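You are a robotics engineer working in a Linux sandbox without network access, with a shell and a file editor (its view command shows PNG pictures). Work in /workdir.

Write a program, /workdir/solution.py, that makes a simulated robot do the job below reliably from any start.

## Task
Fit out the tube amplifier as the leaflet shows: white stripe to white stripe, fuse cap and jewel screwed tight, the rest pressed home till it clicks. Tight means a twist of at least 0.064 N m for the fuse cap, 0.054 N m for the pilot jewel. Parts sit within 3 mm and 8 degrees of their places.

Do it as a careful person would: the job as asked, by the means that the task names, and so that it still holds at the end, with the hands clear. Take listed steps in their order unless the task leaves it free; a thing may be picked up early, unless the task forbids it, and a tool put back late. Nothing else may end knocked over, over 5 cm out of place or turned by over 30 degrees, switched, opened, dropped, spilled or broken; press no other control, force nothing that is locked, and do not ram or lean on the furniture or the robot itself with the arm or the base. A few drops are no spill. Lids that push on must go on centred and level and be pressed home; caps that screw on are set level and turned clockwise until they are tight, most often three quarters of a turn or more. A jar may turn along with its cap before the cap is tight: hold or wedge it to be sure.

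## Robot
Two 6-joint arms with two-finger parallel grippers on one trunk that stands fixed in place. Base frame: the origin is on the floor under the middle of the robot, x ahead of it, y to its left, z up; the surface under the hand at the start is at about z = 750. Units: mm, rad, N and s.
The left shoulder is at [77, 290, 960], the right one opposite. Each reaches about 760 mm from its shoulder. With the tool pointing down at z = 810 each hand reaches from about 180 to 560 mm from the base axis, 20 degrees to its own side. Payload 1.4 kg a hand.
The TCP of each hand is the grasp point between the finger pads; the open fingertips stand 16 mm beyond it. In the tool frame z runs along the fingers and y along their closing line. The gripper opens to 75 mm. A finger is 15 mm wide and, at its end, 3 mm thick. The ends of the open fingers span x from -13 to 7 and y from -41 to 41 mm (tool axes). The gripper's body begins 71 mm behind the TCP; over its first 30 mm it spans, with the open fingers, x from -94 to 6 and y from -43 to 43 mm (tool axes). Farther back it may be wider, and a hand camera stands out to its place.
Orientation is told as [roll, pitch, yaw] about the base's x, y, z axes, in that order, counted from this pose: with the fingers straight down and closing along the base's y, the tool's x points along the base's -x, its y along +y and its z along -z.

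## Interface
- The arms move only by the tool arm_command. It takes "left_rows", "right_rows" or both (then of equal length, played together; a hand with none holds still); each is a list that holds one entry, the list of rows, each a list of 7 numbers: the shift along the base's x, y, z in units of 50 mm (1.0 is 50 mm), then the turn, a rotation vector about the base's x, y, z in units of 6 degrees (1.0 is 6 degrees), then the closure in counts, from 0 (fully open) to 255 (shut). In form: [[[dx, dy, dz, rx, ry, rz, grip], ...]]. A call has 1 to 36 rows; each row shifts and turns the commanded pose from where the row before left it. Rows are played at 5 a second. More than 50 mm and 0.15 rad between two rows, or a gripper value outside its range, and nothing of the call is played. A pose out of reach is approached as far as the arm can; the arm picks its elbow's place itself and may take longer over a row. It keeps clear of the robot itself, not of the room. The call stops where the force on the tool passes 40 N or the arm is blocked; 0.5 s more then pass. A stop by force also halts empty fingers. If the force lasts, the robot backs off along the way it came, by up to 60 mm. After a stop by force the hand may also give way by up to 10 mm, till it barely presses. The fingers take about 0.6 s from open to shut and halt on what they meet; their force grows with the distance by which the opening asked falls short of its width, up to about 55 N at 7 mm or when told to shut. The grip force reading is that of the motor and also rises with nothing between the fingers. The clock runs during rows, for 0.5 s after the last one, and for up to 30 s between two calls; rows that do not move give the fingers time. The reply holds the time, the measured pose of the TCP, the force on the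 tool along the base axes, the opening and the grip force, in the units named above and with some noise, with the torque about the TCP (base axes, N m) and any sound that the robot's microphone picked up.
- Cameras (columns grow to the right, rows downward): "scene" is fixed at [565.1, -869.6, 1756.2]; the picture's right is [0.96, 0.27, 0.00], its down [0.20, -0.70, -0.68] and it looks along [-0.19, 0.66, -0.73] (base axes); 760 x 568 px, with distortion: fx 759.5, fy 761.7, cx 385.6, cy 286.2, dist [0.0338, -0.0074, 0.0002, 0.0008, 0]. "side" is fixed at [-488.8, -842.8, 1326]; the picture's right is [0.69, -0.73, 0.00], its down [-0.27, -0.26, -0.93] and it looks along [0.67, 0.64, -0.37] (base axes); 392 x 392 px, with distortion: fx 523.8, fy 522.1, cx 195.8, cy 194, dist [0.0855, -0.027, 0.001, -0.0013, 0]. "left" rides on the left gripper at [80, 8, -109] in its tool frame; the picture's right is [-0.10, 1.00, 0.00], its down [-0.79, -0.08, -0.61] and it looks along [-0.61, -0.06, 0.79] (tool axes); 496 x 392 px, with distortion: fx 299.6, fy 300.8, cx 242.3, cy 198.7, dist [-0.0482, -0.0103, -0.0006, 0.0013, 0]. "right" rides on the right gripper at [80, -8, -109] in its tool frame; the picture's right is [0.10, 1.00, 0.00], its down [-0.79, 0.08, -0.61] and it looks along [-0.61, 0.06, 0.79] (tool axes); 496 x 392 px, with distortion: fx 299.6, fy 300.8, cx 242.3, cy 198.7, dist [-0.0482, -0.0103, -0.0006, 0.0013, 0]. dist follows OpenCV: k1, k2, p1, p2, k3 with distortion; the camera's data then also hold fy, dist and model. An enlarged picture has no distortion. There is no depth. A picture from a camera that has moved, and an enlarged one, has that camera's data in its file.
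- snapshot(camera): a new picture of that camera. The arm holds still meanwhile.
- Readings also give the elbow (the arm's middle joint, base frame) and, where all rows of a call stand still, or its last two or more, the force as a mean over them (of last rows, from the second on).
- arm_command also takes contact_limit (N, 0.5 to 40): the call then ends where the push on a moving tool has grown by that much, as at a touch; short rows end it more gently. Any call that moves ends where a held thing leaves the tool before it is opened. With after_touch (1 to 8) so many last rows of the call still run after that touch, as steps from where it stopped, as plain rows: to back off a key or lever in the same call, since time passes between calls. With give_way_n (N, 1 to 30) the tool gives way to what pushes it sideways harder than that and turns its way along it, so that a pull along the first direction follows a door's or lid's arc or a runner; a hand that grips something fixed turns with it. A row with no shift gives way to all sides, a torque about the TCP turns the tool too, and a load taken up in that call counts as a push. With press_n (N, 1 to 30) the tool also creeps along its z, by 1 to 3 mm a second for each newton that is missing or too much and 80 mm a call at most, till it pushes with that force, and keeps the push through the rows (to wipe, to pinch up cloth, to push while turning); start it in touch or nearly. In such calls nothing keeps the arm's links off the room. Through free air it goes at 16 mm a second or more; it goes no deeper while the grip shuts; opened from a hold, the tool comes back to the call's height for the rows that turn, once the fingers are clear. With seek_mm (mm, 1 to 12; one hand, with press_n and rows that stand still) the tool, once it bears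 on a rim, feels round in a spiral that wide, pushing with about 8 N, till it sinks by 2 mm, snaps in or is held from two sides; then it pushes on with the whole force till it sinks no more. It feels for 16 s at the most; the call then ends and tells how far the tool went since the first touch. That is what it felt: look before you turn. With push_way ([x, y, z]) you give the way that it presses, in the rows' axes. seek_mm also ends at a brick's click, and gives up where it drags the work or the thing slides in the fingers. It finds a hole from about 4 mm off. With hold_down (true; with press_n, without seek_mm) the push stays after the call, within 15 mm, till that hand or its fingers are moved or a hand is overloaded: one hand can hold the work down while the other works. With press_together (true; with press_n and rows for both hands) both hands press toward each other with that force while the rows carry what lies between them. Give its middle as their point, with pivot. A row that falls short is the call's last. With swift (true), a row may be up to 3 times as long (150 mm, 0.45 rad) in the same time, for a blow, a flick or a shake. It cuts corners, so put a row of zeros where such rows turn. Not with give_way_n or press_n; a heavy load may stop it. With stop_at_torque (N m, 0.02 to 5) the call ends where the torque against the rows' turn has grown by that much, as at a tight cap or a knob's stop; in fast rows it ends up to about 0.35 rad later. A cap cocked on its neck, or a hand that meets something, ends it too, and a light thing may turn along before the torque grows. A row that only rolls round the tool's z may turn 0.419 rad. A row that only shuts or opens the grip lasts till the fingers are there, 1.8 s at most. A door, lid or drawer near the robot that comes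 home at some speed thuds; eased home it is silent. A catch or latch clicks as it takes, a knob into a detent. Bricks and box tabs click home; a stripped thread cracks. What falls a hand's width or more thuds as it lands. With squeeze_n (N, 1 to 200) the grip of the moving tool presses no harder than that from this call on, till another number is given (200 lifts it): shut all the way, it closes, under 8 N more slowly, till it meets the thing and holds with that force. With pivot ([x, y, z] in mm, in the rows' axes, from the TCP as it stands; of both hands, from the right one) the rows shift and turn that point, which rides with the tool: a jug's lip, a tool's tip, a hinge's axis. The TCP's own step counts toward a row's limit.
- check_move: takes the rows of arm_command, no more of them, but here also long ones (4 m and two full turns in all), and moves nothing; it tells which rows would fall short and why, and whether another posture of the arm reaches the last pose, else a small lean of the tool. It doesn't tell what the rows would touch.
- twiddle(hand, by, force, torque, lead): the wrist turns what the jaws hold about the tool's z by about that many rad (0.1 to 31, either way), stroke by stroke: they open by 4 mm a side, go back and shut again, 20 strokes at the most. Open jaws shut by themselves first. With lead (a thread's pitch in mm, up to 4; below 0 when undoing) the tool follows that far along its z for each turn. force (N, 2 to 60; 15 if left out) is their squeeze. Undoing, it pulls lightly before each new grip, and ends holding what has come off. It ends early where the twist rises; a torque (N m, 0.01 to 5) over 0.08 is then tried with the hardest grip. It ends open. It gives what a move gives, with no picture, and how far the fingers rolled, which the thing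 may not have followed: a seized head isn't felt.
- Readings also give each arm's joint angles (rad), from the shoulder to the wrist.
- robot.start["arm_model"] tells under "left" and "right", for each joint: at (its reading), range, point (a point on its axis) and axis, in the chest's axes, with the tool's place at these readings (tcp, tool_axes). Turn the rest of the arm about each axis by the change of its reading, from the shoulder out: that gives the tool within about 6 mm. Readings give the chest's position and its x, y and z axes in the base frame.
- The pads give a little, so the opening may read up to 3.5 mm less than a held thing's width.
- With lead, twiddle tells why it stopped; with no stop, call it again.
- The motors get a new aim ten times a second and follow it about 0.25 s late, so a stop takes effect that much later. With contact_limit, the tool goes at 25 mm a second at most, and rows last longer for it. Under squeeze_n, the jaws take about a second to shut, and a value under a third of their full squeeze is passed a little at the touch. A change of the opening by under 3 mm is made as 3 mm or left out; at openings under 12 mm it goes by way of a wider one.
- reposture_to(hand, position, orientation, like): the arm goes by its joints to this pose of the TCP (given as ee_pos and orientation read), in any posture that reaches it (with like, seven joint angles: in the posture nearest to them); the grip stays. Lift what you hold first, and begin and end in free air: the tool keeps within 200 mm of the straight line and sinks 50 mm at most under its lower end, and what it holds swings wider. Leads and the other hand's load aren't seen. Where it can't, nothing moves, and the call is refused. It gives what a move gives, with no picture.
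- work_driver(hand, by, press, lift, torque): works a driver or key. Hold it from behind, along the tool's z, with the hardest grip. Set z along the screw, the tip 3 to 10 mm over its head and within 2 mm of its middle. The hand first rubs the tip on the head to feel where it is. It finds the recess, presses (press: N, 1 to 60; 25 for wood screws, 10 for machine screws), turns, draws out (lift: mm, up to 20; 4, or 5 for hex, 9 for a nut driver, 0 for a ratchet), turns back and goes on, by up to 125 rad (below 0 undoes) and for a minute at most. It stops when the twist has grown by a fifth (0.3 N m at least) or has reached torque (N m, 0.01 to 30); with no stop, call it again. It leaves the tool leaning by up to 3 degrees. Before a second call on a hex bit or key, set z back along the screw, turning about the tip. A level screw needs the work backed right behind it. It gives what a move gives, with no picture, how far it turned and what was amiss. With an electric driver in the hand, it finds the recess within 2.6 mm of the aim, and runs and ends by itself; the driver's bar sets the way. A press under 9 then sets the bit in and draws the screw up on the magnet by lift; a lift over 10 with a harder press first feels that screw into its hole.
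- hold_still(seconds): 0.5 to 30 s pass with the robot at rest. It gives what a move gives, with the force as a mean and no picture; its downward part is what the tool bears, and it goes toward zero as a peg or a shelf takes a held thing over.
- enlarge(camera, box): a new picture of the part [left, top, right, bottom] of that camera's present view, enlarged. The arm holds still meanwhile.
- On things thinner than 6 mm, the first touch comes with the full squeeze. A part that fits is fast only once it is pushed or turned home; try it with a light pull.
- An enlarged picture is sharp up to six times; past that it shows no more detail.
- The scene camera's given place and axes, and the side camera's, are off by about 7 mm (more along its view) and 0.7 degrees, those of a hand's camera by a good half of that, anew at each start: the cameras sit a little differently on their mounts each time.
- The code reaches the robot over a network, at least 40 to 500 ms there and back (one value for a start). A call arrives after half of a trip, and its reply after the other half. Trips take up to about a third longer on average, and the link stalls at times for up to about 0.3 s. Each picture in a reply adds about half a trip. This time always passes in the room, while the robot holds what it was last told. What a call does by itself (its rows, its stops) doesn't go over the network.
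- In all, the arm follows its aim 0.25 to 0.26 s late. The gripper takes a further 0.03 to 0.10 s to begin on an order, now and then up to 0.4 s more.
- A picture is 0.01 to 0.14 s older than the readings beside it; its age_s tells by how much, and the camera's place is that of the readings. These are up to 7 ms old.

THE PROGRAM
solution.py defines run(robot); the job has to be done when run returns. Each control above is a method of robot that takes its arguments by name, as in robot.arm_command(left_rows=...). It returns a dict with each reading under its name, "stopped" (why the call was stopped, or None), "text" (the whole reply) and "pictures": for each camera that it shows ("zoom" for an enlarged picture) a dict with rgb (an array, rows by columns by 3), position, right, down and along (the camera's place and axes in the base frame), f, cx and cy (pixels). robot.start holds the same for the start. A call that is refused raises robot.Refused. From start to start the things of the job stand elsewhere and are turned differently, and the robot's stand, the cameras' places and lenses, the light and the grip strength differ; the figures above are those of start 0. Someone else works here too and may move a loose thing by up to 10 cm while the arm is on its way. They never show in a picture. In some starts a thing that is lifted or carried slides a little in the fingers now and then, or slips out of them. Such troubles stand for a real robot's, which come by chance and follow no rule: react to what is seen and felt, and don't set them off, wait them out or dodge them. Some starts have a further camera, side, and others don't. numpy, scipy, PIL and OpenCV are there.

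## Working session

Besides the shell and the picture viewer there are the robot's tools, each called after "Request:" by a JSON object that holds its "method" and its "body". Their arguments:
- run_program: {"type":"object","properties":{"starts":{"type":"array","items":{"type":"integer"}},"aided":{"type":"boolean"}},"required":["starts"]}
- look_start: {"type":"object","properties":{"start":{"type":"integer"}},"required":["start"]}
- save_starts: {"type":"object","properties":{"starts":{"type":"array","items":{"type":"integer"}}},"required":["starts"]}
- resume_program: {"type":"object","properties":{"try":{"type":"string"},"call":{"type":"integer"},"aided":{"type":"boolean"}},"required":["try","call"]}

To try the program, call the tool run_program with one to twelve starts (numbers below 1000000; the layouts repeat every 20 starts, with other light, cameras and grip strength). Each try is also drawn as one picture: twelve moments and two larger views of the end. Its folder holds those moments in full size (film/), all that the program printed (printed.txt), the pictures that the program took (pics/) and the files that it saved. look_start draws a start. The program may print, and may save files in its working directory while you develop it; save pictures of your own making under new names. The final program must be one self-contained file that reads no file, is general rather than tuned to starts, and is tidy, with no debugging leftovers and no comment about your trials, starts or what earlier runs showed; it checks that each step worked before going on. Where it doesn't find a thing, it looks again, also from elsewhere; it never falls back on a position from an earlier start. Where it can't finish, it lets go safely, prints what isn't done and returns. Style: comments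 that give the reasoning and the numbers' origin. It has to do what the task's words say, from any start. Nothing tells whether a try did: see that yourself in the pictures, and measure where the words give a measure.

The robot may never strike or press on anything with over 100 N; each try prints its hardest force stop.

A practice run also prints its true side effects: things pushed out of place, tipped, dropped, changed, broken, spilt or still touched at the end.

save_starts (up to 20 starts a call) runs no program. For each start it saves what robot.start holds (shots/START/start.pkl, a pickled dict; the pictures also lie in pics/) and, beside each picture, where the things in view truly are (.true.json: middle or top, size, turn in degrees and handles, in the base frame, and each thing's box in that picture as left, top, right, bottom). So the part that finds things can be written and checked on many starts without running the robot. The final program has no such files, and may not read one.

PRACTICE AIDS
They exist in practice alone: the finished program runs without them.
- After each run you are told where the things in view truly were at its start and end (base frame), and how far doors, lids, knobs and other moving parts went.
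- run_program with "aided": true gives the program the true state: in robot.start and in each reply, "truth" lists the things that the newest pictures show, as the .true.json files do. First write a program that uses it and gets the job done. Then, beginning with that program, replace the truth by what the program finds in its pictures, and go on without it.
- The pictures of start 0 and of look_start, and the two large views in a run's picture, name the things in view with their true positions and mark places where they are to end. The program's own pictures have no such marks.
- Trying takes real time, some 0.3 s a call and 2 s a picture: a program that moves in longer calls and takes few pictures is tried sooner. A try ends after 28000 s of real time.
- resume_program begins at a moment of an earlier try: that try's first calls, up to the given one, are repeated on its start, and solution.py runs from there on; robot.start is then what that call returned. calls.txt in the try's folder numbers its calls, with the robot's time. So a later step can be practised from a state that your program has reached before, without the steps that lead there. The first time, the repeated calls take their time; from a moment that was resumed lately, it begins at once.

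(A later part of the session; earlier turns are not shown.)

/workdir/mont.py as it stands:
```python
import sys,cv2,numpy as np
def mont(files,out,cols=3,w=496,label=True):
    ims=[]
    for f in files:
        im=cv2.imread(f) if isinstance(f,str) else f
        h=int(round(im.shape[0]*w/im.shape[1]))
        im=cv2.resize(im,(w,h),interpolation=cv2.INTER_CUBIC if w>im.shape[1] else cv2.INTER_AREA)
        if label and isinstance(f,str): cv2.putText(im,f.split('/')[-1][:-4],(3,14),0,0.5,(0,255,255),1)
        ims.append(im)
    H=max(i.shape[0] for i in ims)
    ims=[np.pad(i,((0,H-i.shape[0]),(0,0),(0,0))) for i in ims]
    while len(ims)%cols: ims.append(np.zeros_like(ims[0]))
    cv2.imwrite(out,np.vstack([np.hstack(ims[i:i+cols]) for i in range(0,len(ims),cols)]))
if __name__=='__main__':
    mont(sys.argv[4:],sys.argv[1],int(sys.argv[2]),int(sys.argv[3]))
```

View /workdir/tmp/a.png

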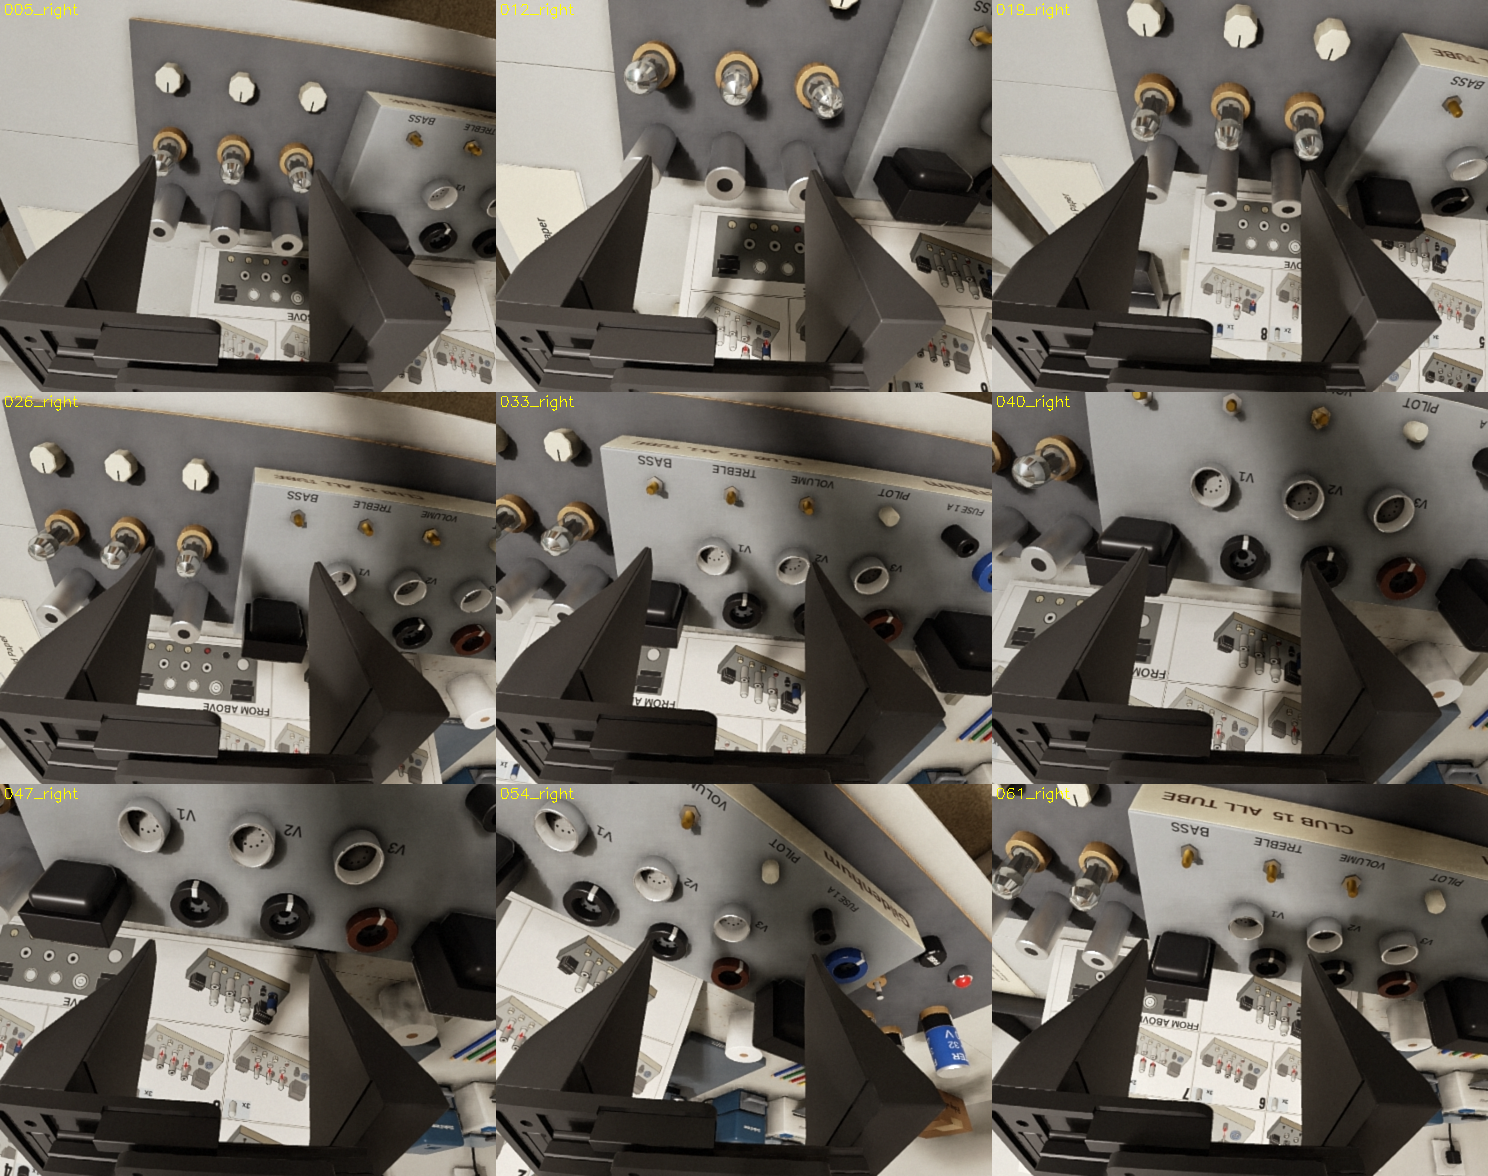

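View /workdir/tmp/b.png

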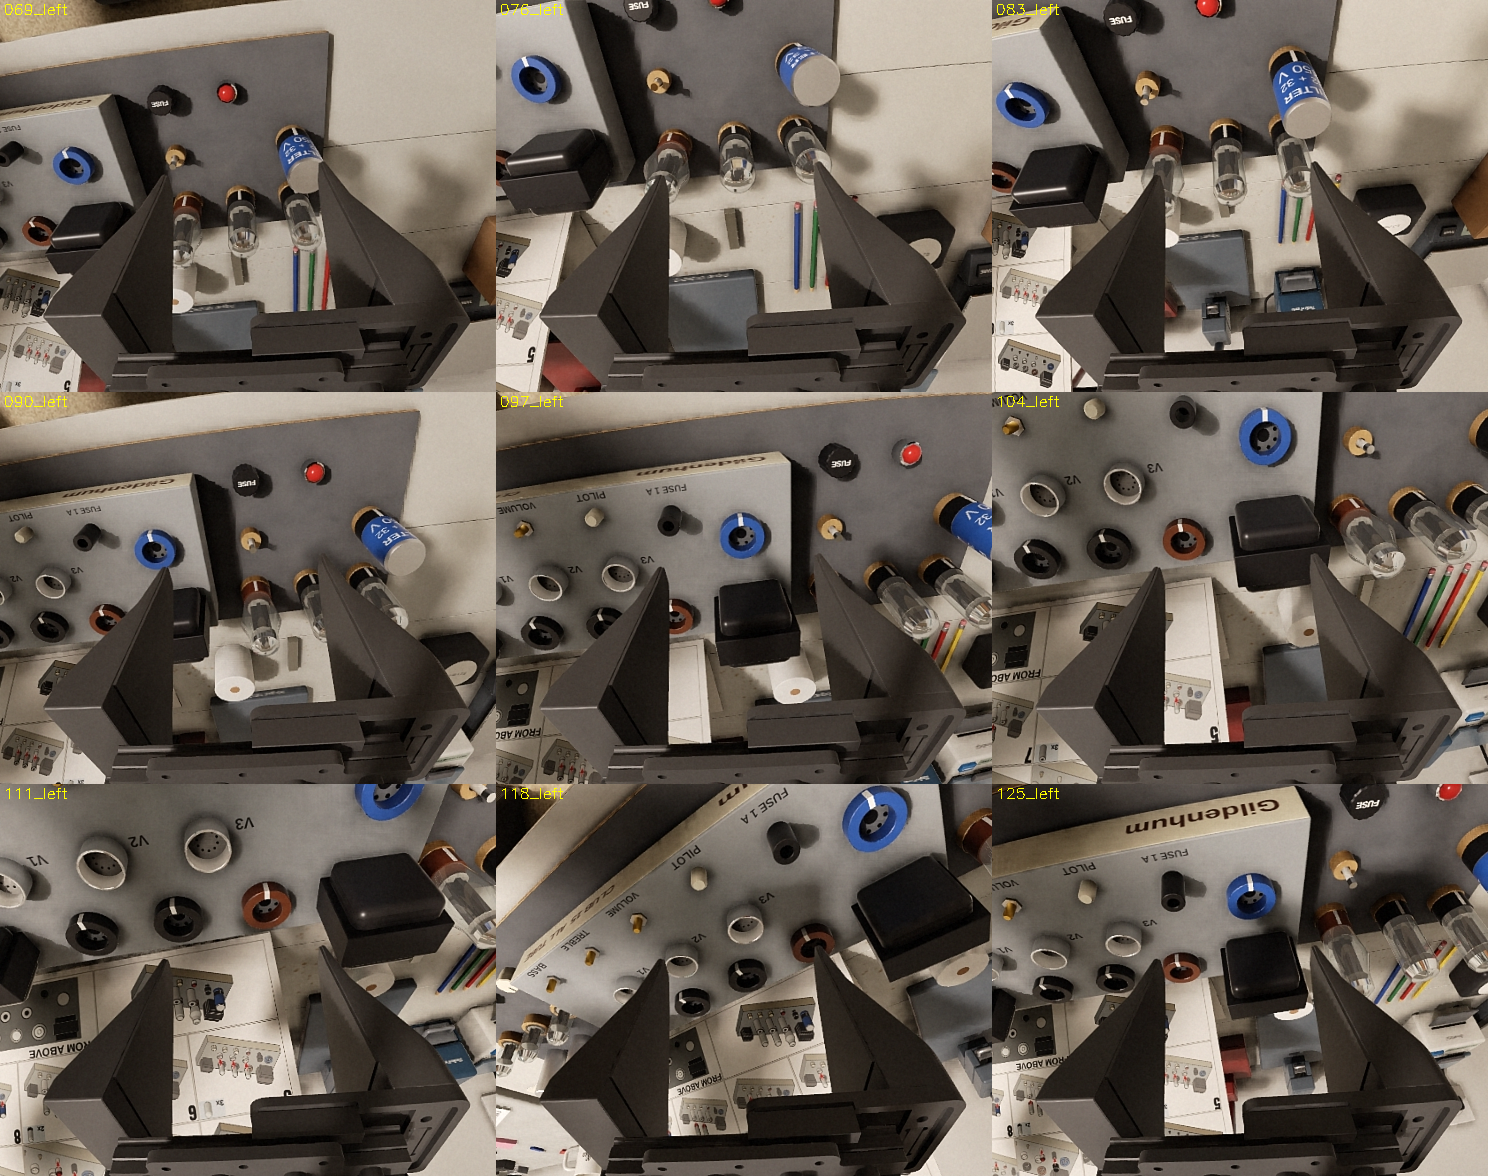

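```bash
cd /workdir; cat > ba0.py <<'EOF'
import json,numpy as np,pickle
from scipy.optimize import least_squares
from scipy.spatial.transform import Rotation as Rot
obs={
'005_right':dict(K3=(168,78),K2=(241,87),K1=(313,96),S3=(159,233),S2=(224,238),S1=(286,243),cR=(367,92),bass=(415,140),mR=(130,18),V1=(441,195),O1=(439,237)),
'026_right':dict(K3=(45,67),K2=(120,75),K1=(195,84),S1=(184,238),S2=(52,215),cR=(254,81),V2=(411,199),O1=(413,244),V3=(480,207),O2=(475,250)),
'033_right':dict(cR=(105,54),bass=(157,97),treb=(234,107),vol=(313,116),pil=(395,127),fus=(472,156),V1=(216,169),V2=(297,177),V3=(377,186),O1=(242,221),K1=(61,53)),
'040_right':dict(V1=(218,96),V2=(313,109),V3=(405,122),O1=(252,168),Re=(412,188),pil=(427,39),vol=(329,26),treb=(238,15),S1=(48,172)),
'047_right':dict(V1=(141,46),V2=(252,62),V3=(361,80),O1=(196,122),O2=(285,136),Re=(374,149)),
'054_right':dict(V1=(60,47),V2=(158,100),V3=(236,143),O1=(92,121),O2=(168,160),Re=(233,192),pil=(275,92),fus=(330,151),blue=(350,184),vol=(192,37),cap=(438,172),jew=(467,197),can=(457,280)),
'061_right':dict(cR=(137,28),bass=(194,78),treb=(280,93),vol=(361,105),pil=(446,122),V1=(253,143),V2=(332,156),V3=(408,169),O1=(275,183),Re=(407,204),S1=(106,175),S2=(37,165)),
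'069_left':dict(cap=(160,102),jew=(227,94),blue=(72,166),can=(305,176),mL=(329,32),Re=(36,231)),
'090_left':dict(cap=(246,91),jew=(315,81),blue=(155,159),fus=(83,150),pil=(21,145),V3=(50,194),O2=(48,237),Re=(106,231),can=(405,164),mL=(421,18),cL=(191,92)),
'097_left':dict(cap=(346,71),jew=(415,62),blue=(247,145),fus=(172,133),pil=(96,129),vol=(25,138),V3=(122,187),V2=(48,197),O1=(44,244),cL=(295,71)),
'104_left':dict(blue=(274,45),fus=(189,22),pil=(100,18),V3=(131,95),V2=(48,106),O1=(42,169),O2=(117,159),Re=(195,149)),
'111_left':dict(V3=(208,66),V2=(100,84),O1=(90,153),O2=(177,139),Re=(267,125)),
'125_left':dict(cL=(318,33),blue=(261,117),fus=(181,118),pil=(93,114),vol=(15,128),V3=(130,163),V2=(55,176),O1=(59,209),O2=(122,198),Re=(189,186),cap=(373,18)),
}
known=dict(K1=(328,-235,777),K2=(328,-297,777),K3=(328,-359,777),S1=(456,-235,823),S2=(456,-297,823),S3=(456,-359,823),cap=(328,195,781),jew=(328,257,779),can=(388,319,840))
cams={k:json.load(open(f'runs/005_start10/pics/{k}.json')) for k in obs}
names=sorted({n for o in obs.values() for n in o if n not in known})
def proj(c,d,P):
    R=Rot.from_rotvec(d[3:]).as_matrix()@np.array([c['right'],c['down'],c['along']]).T
    q=(np.array(P)-np.array(c['position'])-d[:3])@R
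    x,y=q[0]/q[2],q[1]/q[2];r2=x*x+y*y;k1,k2,p1,p2,k3=c['dist']
    s=1+k1*r2+k2*r2*r2
    return np.array([c['f']*(x*s+2*p1*x*y+p2*(r2+2*x*x))+c['cx'],c['fy']*(y*s+p1*(r2+2*y*y)+2*p2*x*y)+c['cy']])
def res(x):
    P=dict(known);P.update({n:x[3*i:3*i+3] for i,n in enumerate(names)})
    D=x[3*len(names):].reshape(-1,6);r=[]
    for d,(k,o) in zip(D,obs.items()):
        for n,uv in o.items(): r+=list(proj(cams[k],d,P[n])-uv)
        r+=list(d[:3]/15)+list(d[3:]/0.08)
    return np.array(r)
s=least_squares(res,np.r_[np.tile([400,0,800.],len(names)),np.zeros(6*len(obs))],loss='soft_l1')
np.set_printoptions(precision=1,suppress=True)
print(np.std(s.fun))
for i,n in enumerate(names): print(n,s.x[3*i:3*i+3])
D=s.x[3*len(names):].reshape(-1,6)
for d,k in zip(D,obs): print(k,d[:3],np.degrees(d[3:]))
pickle.dump(dict(zip(obs,D)),open('tmp/ba0.pkl','wb'))
EOF
python3 ba0.py; python3 mont.py tmp/a.png 2 760 runs/005_start10/pics/13[1235]_zoom.png
```

```text
5.72680079789593
O1 [434.3 -82.4 819. ]
O2 [434.7 -20.8 819.3]
Re [434.4  41.8 819.9]
V1 [ 383.6 -110.6  822. ]
V2 [383.6 -51.1 822. ]
V3 [383.3   9.1 822.6]
bass [ 339.2 -154.   815.3]
blue [365.4 109.9 817.2]
cL [318.2 149.5 803.6]
cR [ 318.7 -189.4  802.6]
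fus [343.2  58.8 828.8]
mL [286.9 354.6 764.3]
mR [ 309.4 -458.9  544.3]
pil [335.7   4.7 819. ]
treb [ 338.6 -102.6  816.7]
vol [337.7 -50.8 815.3]
005_right [12.9 -4.   3.8] [0.6 2.9 1.9]
026_right [40.1  2.2 12.8] [-2.2  9.1  1.7]
033_right [ 2.  -0.1 -5. ] [-2.6 -1.   1.2]
040_right [ 1.  -1.  -3.7] [-1.6 -0.7  1.2]
047_right [ 0.7 -5.2 -6.3] [-2.4 -1.7  1.4]
054_right [-0.1 -3.1 -6.3] [-2.9 -2.3  0.9]
061_right [ 3.1 -4.  -7.8] [-2.2 -1.   1.3]
069_left [-3.7 -2.3 10.2] [3.3 2.4 0.8]
090_left [5.8 3.1 9.5] [ 3.9  3.1 -0.2]
097_left [2.  0.5 5. ] [5.2 1.4 0.1]
104_left [-0.6  0.7  5.3] [ 4.9  1.3 -0. ]
111_left [3.  3.7 1.6] [5.8 1.4 1.2]
125_left [-3.4  2.9 -4. ] [ 5.9 -0.3  1.1]
```

View /workdir/tmp/a.png

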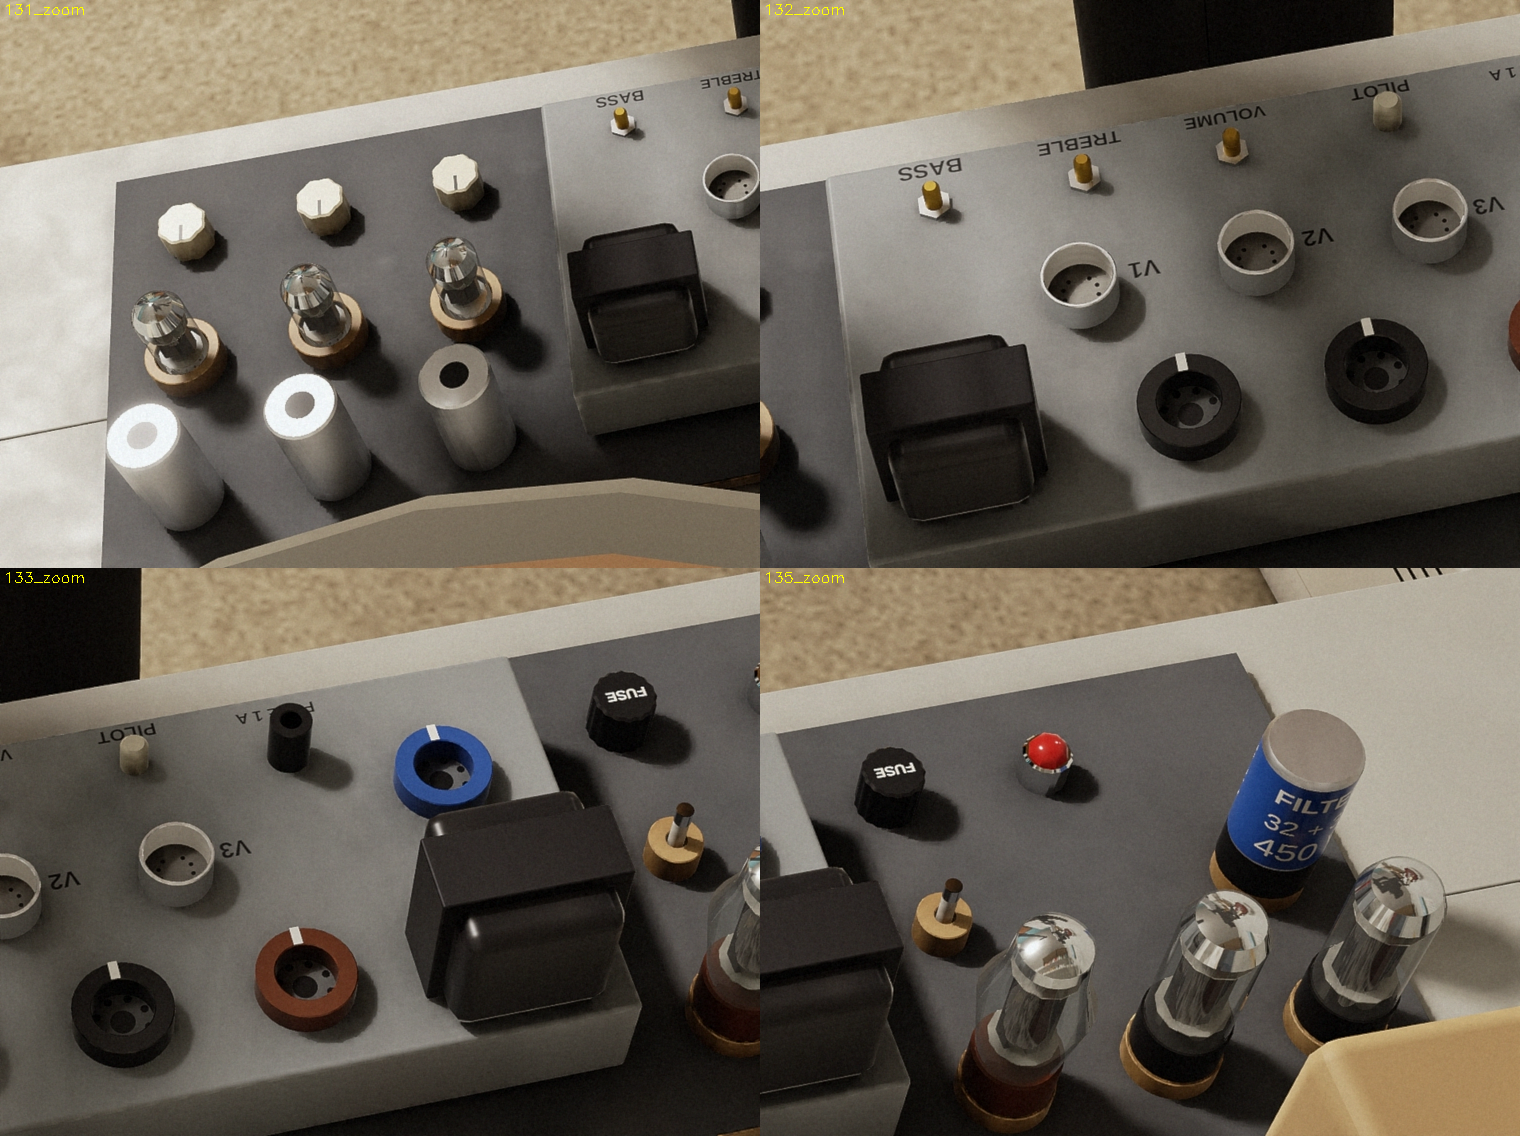

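```bash
cd /workdir; sed -i 's/V2=(411,199),O1=(413,244),V3=(480,207),O2=(475,250)/V2=(411,199),O2=(413,244),V3=(480,207),Re=(475,250)/; s/mR=(130,18),//; s/V1=(441,195),O1=(439,237)/V1=(441,195),O1=(439,237)/' ba0.py; python3 ba0.py; python3 mont.py tmp/a.png 3 496 runs/005_start10/pics/{021,014,035,085,086,084,128,129,049}_zoom.png
```

```text
3.9147743203593826
O1 [434.4 -82.1 817.9]
O2 [435.8 -20.8 817.2]
Re [434.4  42.  818.8]
V1 [ 383.5 -110.   821.5]
V2 [383.  -50.1 822.2]
V3 [382.7   9.9 823.1]
bass [ 339.4 -153.5  815. ]
blue [365.1 110.2 817.2]
cL [318.  149.6 804.3]
cR [ 319.6 -190.5  798.4]
fus [342.8  59.4 829.4]
mL [286.6 354.7 764.8]
pil [335.4   5.6 819.3]
treb [ 338.1 -101.8  817.4]
vol [337.4 -49.8 815.6]
005_right [13.7 -3.   4.7] [0.3 3.1 1.9]
026_right [9.2 3.9 3.4] [-2.6  1.7  1. ]
033_right [ 4.   1.  -3.6] [-2.7 -0.3  1.3]
040_right [ 2.8  1.5 -2.4] [-2.1  0.1  1.1]
047_right [ 1.7 -1.2 -5.2] [-3.2 -1.1  0.8]
054_right [ 1.4 -1.1 -4.4] [-3.2 -1.5  0.7]
061_right [ 4.  -1.9 -5.1] [-2.6 -0.2  1.1]
069_left [-4.  -4.5 10.4] [3.7 2.4 0.9]
090_left [6.7 1.7 9.4] [ 4.2  3.3 -0.1]
097_left [2.8 1.  4.5] [5.2 1.6 0. ]
104_left [-0.9  1.4  4.4] [ 4.9  1.3 -0. ]
111_left [4.  5.9 0.9] [5.5 1.6 0.9]
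125_left [-1.3  3.9 -3.2] [5.8 0.3 1. ]
```

View /workdir/tmp/a.png

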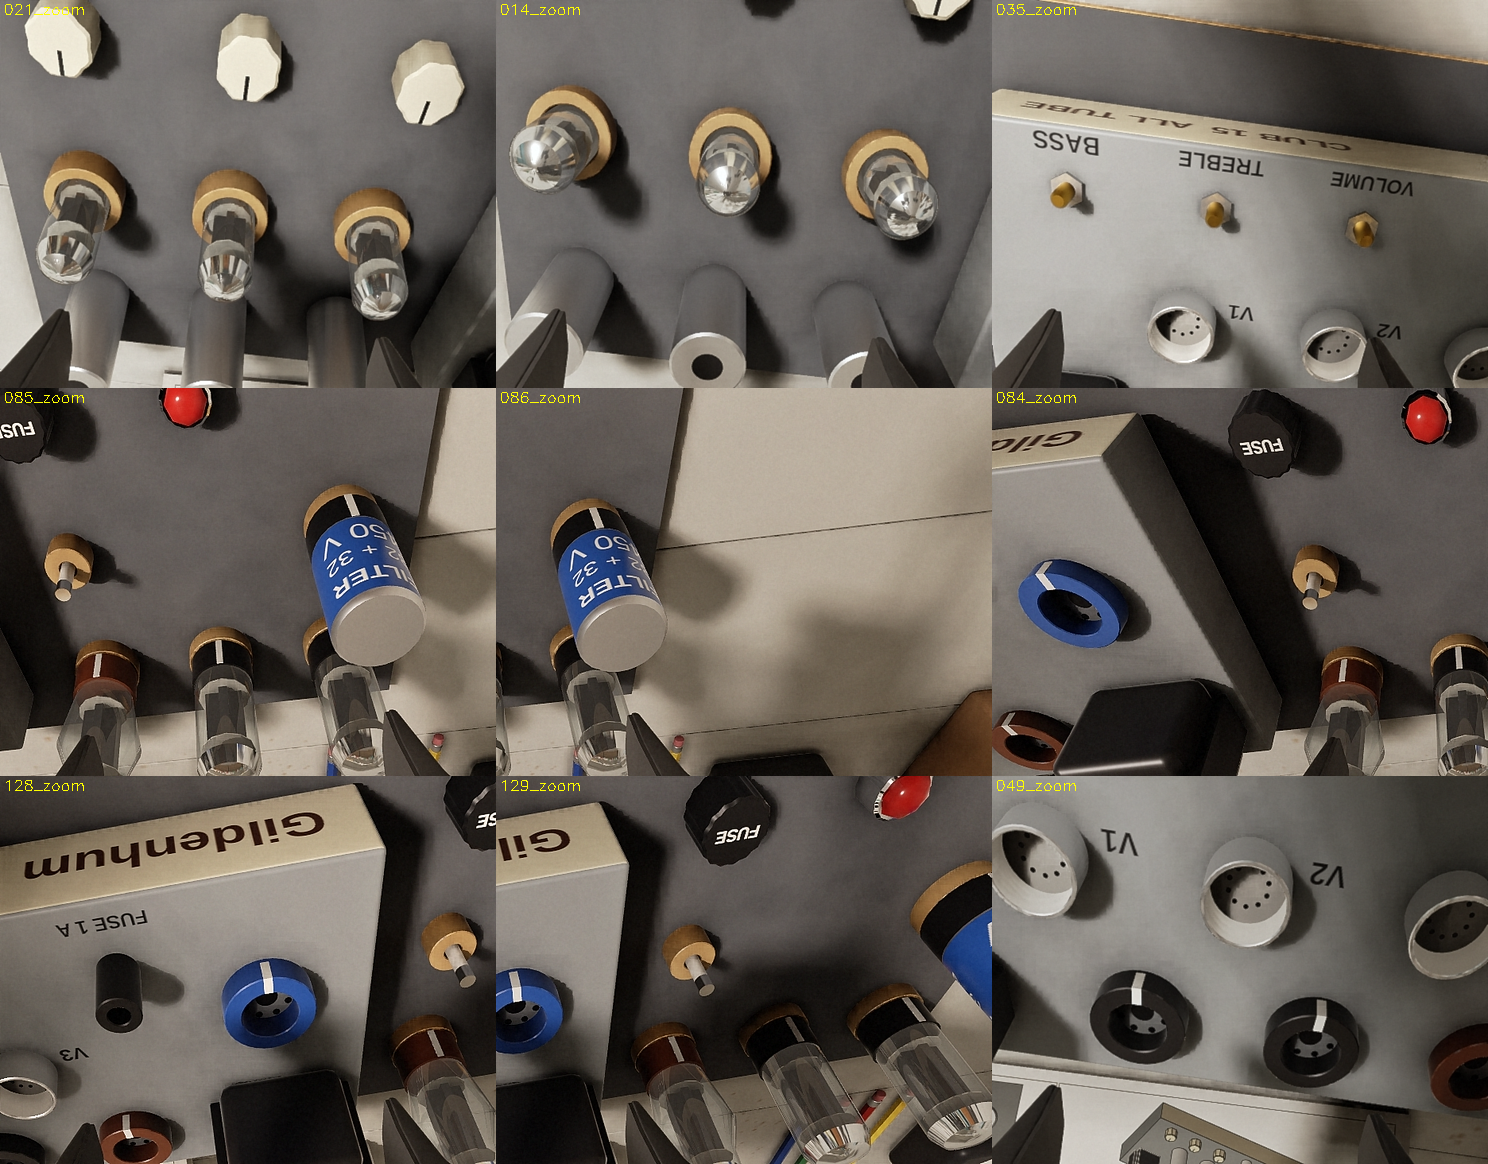

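```bash
cd /workdir; cat > survey.py <<'EOF'
"""dev tool: bundle adjustment of the bench geometry on edges"""
import numpy as np, pickle, cv2, sys, os
from scipy.spatial.transform import Rotation as Rot
from scipy.ndimage import map_coordinates
np.set_printoptions(precision=2,suppress=True,linewidth=160)
V=dict(zm=760,zc=804,x0=318,x1=458,y0=-190,y1=150,mx0=287,mx1=495,my0=-400,my1=355,
 zo=817,ro=17.5,rio=10.5,zn=822,rn=13,rin=11.5,zf=829,rf=6.5,rif=3.5,zp=819,rp=5,zs=816,rs=3,
 O1x=434.5,O1y=-82,O2x=434.5,O2y=-20,Rex=434.5,Rey=42,blx=365,bly=110,V1x=383,V1y=-110,V2x=383,V2y=-50,V3x=383,V3y=10,
 fux=343,fuy=59,pix=336,piy=5,s1x=338,s1y=-154,s2x=338,s2y=-102,s3x=338,s3y=-50,
 rsh=14.5,zsh=823,rsht=13.8,rhole=5.5,rph=15,riph=11.5,zph=772,rfh=9,zfh=772,roh=17,zoh=768,rcan=17.5,zcan=840,rcant=16.5,zcb=788,rcap=11.7,zcap=781,rob=16,zob=788,rkn=10.5,zkn=777,rj=9.5,zj=775)
FIXED={'zm'}
if os.path.exists('tmp/V.pkl'): V.update(pickle.load(open('tmp/V.pkl','rb')))
def val(a): return V[a] if isinstance(a,str) else a
def model():
    cyl=[];circ=[];sil=[];lines=[]
    def C(x,y,r,z0,z1,top=True,bot=False,side=True):
        cyl.append((x,y,r,z0,z1))
        if top: circ.append((x,y,r,z1))
        if bot: circ.append((x,y,r,z0))
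        if side: sil.append((x,y,r,z0,z1))
    for n in ('O1','O2','Re','bl'): C(n+'x',n+'y','ro','zc','zo',bot=True); circ.append((n+'x',n+'y','rio','zo'))
    for n in ('V1','V2','V3'): C(n+'x',n+'y','rn','zc','zn',bot=True); circ.append((n+'x',n+'y','rin','zn'))
    C('fux','fuy','rf','zc','zf',bot=True); circ.append(('fux','fuy','rif','zf'))
    C('pix','piy','rp','zc','zp',bot=True)
    for n in ('s1','s2','s3'): C(n+'x',n+'y','rs',807,'zs')
    for y in (-235,-297,-359):
        C(456,y,'rsh',760,822,top=False,bot=True); circ.append((456,y,'rhole',823))
        C(392,y,'rph',760,'zph',bot=True); cyl.append((392,y,11.3,760,815))
        C(328,y,'rkn',760,777,side=False)
    C(388,195,'rfh',760,'zfh',bot=True); C(388,195,3.15,772,792)
    C(328,195,'rcap',760,'zcap',bot=True); C(328,257,'rj',760,'zj',bot=True,top=False); cyl.append((328,257,7,760,780))
    for x,y in ((454,195),(454,257),(454,319),(388,319)):
        C(x,y,'roh',760,'zoh',bot=True)
        if x>400: C(x,y,'rob','zoh','zob',top=False); cyl.append((x,y,20 if y<200 else 16,790,850))
    C(388,319,'rcan','zcb',839,top=False,bot=True)
    for a,b in ((('x0','y0','zc'),('x0','y1','zc')),(('x0','y0','zc'),('x1','y0','zc')),(('x0','y1','zc'),('x1','y1','zc')),(('x1','y0','zc'),('x1','y1','zc')),
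                (('mx0','my0','zm'),('mx0','my1','zm')),(('mx0','my0','zm'),('mx1','my0','zm')),(('mx0','my1','zm'),('mx1','my1','zm')),(('mx1','my0','zm'),('mx1','my1','zm'))): lines.append((a,b))
    boxes=[((V['x0'],V['y0'],760),(V['x1'],V['y1'],V['zc'])),((398,76,800),(460,142,866)),((405,-180,800),(458,-128,852))]
    return cyl,circ,sil,lines,boxes
class Cam:
    def __init__(s,p,hand=None):
        s.p=p;s.R0=np.array([p['right'],p['down'],p['along']]).T;u,_,v=np.linalg.svd(s.R0);s.R0=u@v;s.C0=np.array(p['position'],float);s.hand=hand
        s.f=np.array([p['f'],p.get('fy',p['f'])]);s.c=np.array([p['cx'],p['cy']]);s.k=p.get('dist',np.zeros(5))
        s.im=cv2.GaussianBlur(np.sqrt(p['rgb'].astype(np.float32)+4),(0,0),0.7);s.set(np.zeros(6))
    def set(s,d): s.R=Rot.from_rotvec(d[3:]).as_matrix()@s.R0;s.C=s.C0+d[:3]
    def proj(s,P):
        q=(P-s.C)@s.R;z=np.maximum(q[:,2],1);x,y=q[:,0]/z,q[:,1]/z;r2=np.minimum(x*x+y*y,1.5);k1,k2,p1,p2,k3=s.k
        g=1+k1*r2+k2*r2*r2
        return np.c_[x*g+2*p1*x*y+p2*(r2+2*x*x),y*g+p1*(r2+2*y*y)+2*p2*x*y]*s.f+s.c
def hidden(C,P,cyl,boxes):
    d=C-P;d/=np.linalg.norm(d,axis=1)[:,None];h=np.zeros(len(P),bool)
    for c in cyl:
        x,y,r,z0,z1=map(val,c);r-=0.3;z1-=0.3
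        o=P[:,:2]-[x,y];a=(d[:,:2]**2).sum(1);b=(o*d[:,:2]).sum(1);D=b*b-a*((o*o).sum(1)-r*r);sq=np.sqrt(np.maximum(D,0))
        t0=np.maximum(np.maximum((-b-sq)/a,(z0-P[:,2])/d[:,2]),0);t1=np.minimum((-b+sq)/a,(z1-P[:,2])/d[:,2])
        h|=(D>0)&(t1>t0)
    for lo,hi in boxes:
        a=(np.array(lo)+.3-P)/d;b=(np.array(hi)-.3-P)/d
        h|=np.maximum(np.minimum(a,b).max(1),0)<np.maximum(a,b).min(1)
    return h
FM={'right':np.array([(0,290),(150,150),(162,150),(152,250),(148,305),(225,312),(225,355),(305,355),(303,200),(312,165),(325,168),(460,315),(410,392),(0,392)]),
    'left':np.array([(496,300),(335,165),(315,160),(318,250),(325,308),(248,312),(248,350),(178,350),(178,200),(175,168),(160,172),(40,312),(85,392),(496,392)])}
def samples(cam,names):
    cyl,circ,sil,lines,boxes=model();ix={n:i for i,n in enumerate(names)}
    P=[];T=[];M=[]
    def add(p,t,terms):
        m=np.zeros((len(p),3,len(names)))
        for n,co in terms:
            if isinstance(n,str) and n in ix: m[:,:,ix[n]]+=co
        P.append(p);T.append(t);M.append(m)
    E=np.eye(3)
    for x,y,r,z in circ:
        th=np.linspace(0,2*np.pi,int(max(14,val(r)*2.5)),endpoint=False);u=np.c_[np.cos(th),np.sin(th),0*th]
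        add(np.array([val(x),val(y),val(z)])+val(r)*u,np.c_[-u[:,1],u[:,0],u[:,2]],[(x,E[0]),(y,E[1]),(z,E[2]),(r,u)])
    for x,y,r,z0,z1 in sil:
        o=cam.C[:2]-[val(x),val(y)];D=np.linalg.norm(o)
        if D<2.5*val(r): continue
        for sg in (1,-1):
            th=np.arctan2(o[1],o[0])+sg*np.arccos(val(r)/D);u=np.array([np.cos(th),np.sin(th),0])
            zz=np.arange(val(z0)+2,val(z1)-1,3.)
            add(np.c_[0*zz+val(x),0*zz+val(y),zz]+val(r)*u,np.tile(E[2],(len(zz),1)),[(x,E[0]),(y,E[1]),(r,u)])
    for a,b in lines:
        A=np.array([val(k) for k in a]);B=np.array([val(k) for k in b]);L=np.linalg.norm(B-A);t=np.arange(4,L-3,6.)/L
        add(A+t[:,None]*(B-A),np.tile((B-A)/L,(len(t),1)),[(a[i],E[i]) for i in range(3) if a[i]==b[i]])
    P,T,M=map(np.concatenate,(P,T,M))
    uv=cam.proj(P);H,W=cam.im.shape[:2]
    ok=(uv>4).all(1)&(uv[:,0]<W-5)&(uv[:,1]<H-5)&((P-cam.C)@cam.R[:,2]>30)
    if cam.hand:
        q=(P-cam.C)@cam.R;w=q[:,:2]/q[:,2:];w=w*(1-.048*(w*w).sum(1))[:,None]*300+[242,199]
        m=np.zeros((392,496),np.uint8);cv2.fillPoly(m,[FM[cam.hand]],1);w=np.clip(w,0,[495,391]).astype(int);ok&=m[w[:,1],w[:,0]]==0
    P,T,M=P[ok],T[ok],M[ok];ok=~hidden(cam.C,P,cyl,boxes)
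    return P[ok],T[ok],M[ok]
def search(cam,P,T,rng):
    uv=cam.proj(P);t=cam.proj(P+0.1*T)-uv;t/=np.linalg.norm(t,axis=1)[:,None];n=np.c_[-t[:,1],t[:,0]]
    s=np.arange(-rng-1,rng+1.01,0.5);g=0
    for o in (-1,0,1):
        xy=(uv[:,None]+o*t[:,None]+s[None,:,None]*n[:,None]).astype(np.float32)
        g=g+cv2.remap(cam.im,xy[...,0],xy[...,1],cv2.INTER_CUBIC,borderMode=cv2.BORDER_REPLICATE)/3
    G=np.linalg.norm(g[:,2:]-g[:,:-2],axis=2);s=s[1:-1]
    pk=(G[:,1:-1]>=G[:,2:])&(G[:,1:-1]>G[:,:-2]);sc=np.where(pk,G[:,1:-1]*np.exp(-.5*(s[1:-1]/(0.6*rng))**2),0)
    i=sc.argmax(1)+1;k=np.arange(len(P));a,b,c=G[k,i-1],G[k,i],G[k,i+1]
    off=s[i]+.25*(a-c)/np.minimum(a-2*b+c,-1e-6)
    return uv,n,off,np.where(sc.max(1)>0,b,0)
def load(run):
    L=pickle.load(open(run+'/log.pkl','rb'));S=[];last=None
    for n,k,r in L:
        if 'left_ee_pos' in r: last=r
        if n=='snapshot' and k['camera'] in FM: S.append(dict(hand=k['camera'],cams=[Cam(r['pictures'][k['camera']],k['camera'])],read=last))
        elif n=='enlarge' and k['camera'] in FM: S[-1]['cams'].append(Cam(r['pictures']['zoom'],k['camera']))
    return S
def step(S,D,rng,free,full=True):
    names=[n for n in V if n not in FIXED] if free else []
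    N=len(names);H=np.zeros((N+6*len(S),)*2);g=np.zeros(len(H));rms=[]
    for i,st in enumerate(S):
        rr=[]
        for cam in (st['cams'] if full else st['cams'][:1]):
            cam.set(D[i]);P,T,M=samples(cam,names)
            if len(P)<3: continue
            uv,n,off,mag=search(cam,P,T,rng*(cam.f[0]/300)**.5)
            J3=np.stack([((cam.proj(P+.01*e)-uv)*n).sum(1)/.01 for e in np.eye(3)],1)
            J=np.c_[np.einsum('ij,ijk->ik',J3,M),-J3,-np.cross(P-cam.C,J3)]
            w=np.clip((mag-.25)/.6,0,1)/(1+(off/(0.3*rng))**2)
            idx=np.r_[np.arange(N),N+6*i+np.arange(6)]
            H[np.ix_(idx,idx)]+=J.T@(w[:,None]*J);g[idx]+=J.T@(w*off);rr+=list(np.abs(off[mag>.5]))
        rms.append(np.median(rr))
        H[N+6*i+np.arange(6),N+6*i+np.arange(6)]+=[.05]*3+[500]*3
    H[np.arange(N),np.arange(N)]+=1
    x=np.linalg.solve(H,g)
    for n,dx in zip(names,x): V[n]+=dx
    D+=x[N:].reshape(-1,6);return np.array(rms)
def draw(cam,sc=1.5):
    im=cv2.resize(cam.p['rgb'][...,::-1],None,fx=sc,fy=sc,interpolation=cv2.INTER_CUBIC);P,T,M=samples(cam,[])
    for u in (cam.proj(P)+.5)*sc-.5: cv2.circle(im,tuple(np.round(u*16).astype(int)),14,(0,255,0),-1,cv2.LINE_AA,4)
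    return im
if __name__=='__main__':
    S=load('runs/005_start10')
    if os.path.exists('tmp/D.pkl'): D=pickle.load(open('tmp/D.pkl','rb'))
    else:
        b=pickle.load(open('tmp/ba0.pkl','rb'))
        keys=['026_right']*4+['033_right','040_right','047_right','054_right','061_right','069_left','069_left','069_left','090_left','097_left','104_left','111_left','118','125_left']
        D=np.array([b.get(k,b['111_left']) for k in keys]);D[:3]=[5,0,0,*np.radians([-1.5,1,1])]
        for rng in (14,14,10,10,8,8,6,6,4,4): print(step(S,D,rng,False,False))
    for rng in eval(sys.argv[1]): print(step(S,D,rng,True))
    print({k:round(float(v),2) for k,v in V.items()})
    print(np.c_[D[:,:3],np.degrees(D[:,3:])])
    pickle.dump(D,open('tmp/D.pkl','wb'));pickle.dump(V,open('tmp/V.pkl','wb'))
    from mont import mont
    for i,st in enumerate(S):
        for c in st['cams']: c.set(D[i])
    mont([draw(S[i]['cams'][0],1) for i in eval(sys.argv[2])],'tmp/a.png',3,496)
EOF
rm -f tmp/V.pkl tmp/D.pkl; time python3 survey.py "[]" "(0,1,2,4,7,9,10,11,16)"
```

```text
[5.1  5.04 4.29 2.32 2.3  2.3  3.42 3.53 2.05 3.59 3.84 5.98 2.23 2.39 3.37 3.24 3.13 2.77]
[3.04 3.08 2.57 1.35 1.33 2.14 2.43 2.01 1.12 2.23 2.17 4.43 1.97 1.65 2.46 2.02 2.6  1.95]
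[1.44 1.75 1.5  0.99 1.16 1.55 1.89 1.37 0.96 1.45 1.49 2.49 1.47 1.35 1.74 1.38 1.64 1.34]
[1.02 1.37 1.28 0.97 1.15 1.51 1.75 1.3  0.93 1.32 1.21 2.36 1.43 1.4  1.66 1.44 1.4  1.3 ]
[0.94 1.25 1.15 0.9  1.05 1.43 1.42 1.16 0.83 1.14 1.03 1.68 1.23 1.18 1.43 1.36 1.17 1.15]
[0.92 1.27 1.02 0.9  1.05 1.4  1.42 1.15 0.82 1.11 1.   1.47 1.23 1.13 1.36 1.36 1.1  1.13]
[0.85 1.17 0.93 0.81 0.93 1.25 1.24 1.02 0.69 1.   0.91 1.12 1.08 1.02 1.23 1.16 0.98 0.97]
[0.83 1.18 0.79 0.77 0.9  1.25 1.23 0.97 0.72 0.96 0.9  1.02 1.   0.99 1.22 1.15 0.94 0.96]
[0.77 1.14 0.65 0.71 0.8  1.11 1.08 0.85 0.62 0.85 0.84 0.85 0.88 0.87 1.1  1.   0.82 0.83]
[0.68 1.06 0.56 0.69 0.8  1.1  1.03 0.84 0.64 0.84 0.82 0.77 0.82 0.82 1.08 0.98 0.8  0.8 ]
{'zm': 760.0, 'zc': 804.0, 'x0': 318.0, 'x1': 458.0, 'y0': -190.0, 'y1': 150.0, 'mx0': 287.0, 'mx1': 495.0, 'my0': -400.0, 'my1': 355.0, 'zo': 817.0, 'ro': 17.5, 'rio': 10.5, 'zn': 822.0, 'rn': 13.0, 'rin': 11.5, 'zf': 829.0, 'rf': 6.5, 'rif': 3.5, 'zp': 819.0, 'rp': 5.0, 'zs': 816.0, 'rs': 3.0, 'O1x': 434.5, 'O1y': -82.0, 'O2x': 434.5, 'O2y': -20.0, 'Rex': 434.5, 'Rey': 42.0, 'blx': 365.0, 'bly': 110.0, 'V1x': 383.0, 'V1y': -110.0, 'V2x': 383.0, 'V2y': -50.0, 'V3x': 383.0, 'V3y': 10.0, 'fux': 343.0, 'fuy': 59.0, 'pix': 336.0, 'piy': 5.0, 's1x': 338.0, 's1y': -154.0, 's2x': 338.0, 's2y': -102.0, 's3x': 338.0, 's3y': -50.0, 'rsh': 14.5, 'zsh': 823.0, 'rsht': 13.8, 'rhole': 5.5, 'rph': 15.0, 'riph': 11.5, 'zph': 772.0, 'rfh': 9.0, 'zfh': 772.0, 'roh': 17.0, 'zoh': 768.0, 'rcan': 17.5, 'zcan': 840.0, 'rcant': 16.5, 'zcb': 788.0, 'rcap': 11.7, 'zcap': 781.0, 'rob': 16.0, 'zob': 788.0, 'rkn': 10.5, 'zkn': 777.0, 'rj': 9.5, 'zj': 775.0}
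[[ 8.26  4.56  2.76 -1.43  2.28  1.56]
 [10.6  11.03  4.25 -3.01  3.02  1.38]
 [ 6.78  1.23  0.12 -0.93  2.2   1.37]
 [ 7.53  2.33  1.09 -2.23  1.61  1.25]
 [ 7.31  0.76 -2.38 -2.67  0.85  1.26]
 [ 8.25  1.58 -0.4  -2.39  1.79  1.74]
 [ 4.48 -1.04 -2.73 -3.16  0.59  1.05]
 [ 5.96  1.02 -1.45 -3.96  0.34  0.76]
 [ 6.04 -1.05 -2.04 -3.    1.01  1.24]
 [ 4.41  7.04  4.22  1.66  3.78 -0.42]
 [ 9.94 10.95  4.89  0.29  5.01 -0.84]
 [ 3.48  5.73  2.91  1.75  4.77  0.24]
 [ 6.01  3.4   5.78  3.87  3.12 -0.11]
 [ 6.55  4.25  4.39  4.61  2.48 -0.27]
 [ 7.89  5.83  4.95  3.99  3.7  -0.45]
 [ 7.84  9.17  1.96  4.84  3.32  0.06]
 [ 5.97  8.47  2.62  5.77  1.65  0.76]
 [ 4.37  8.56  0.76  4.81  2.34  0.2 ]]
real	0m3.013s
user	0m2.938s
sys	0m0.232s
```

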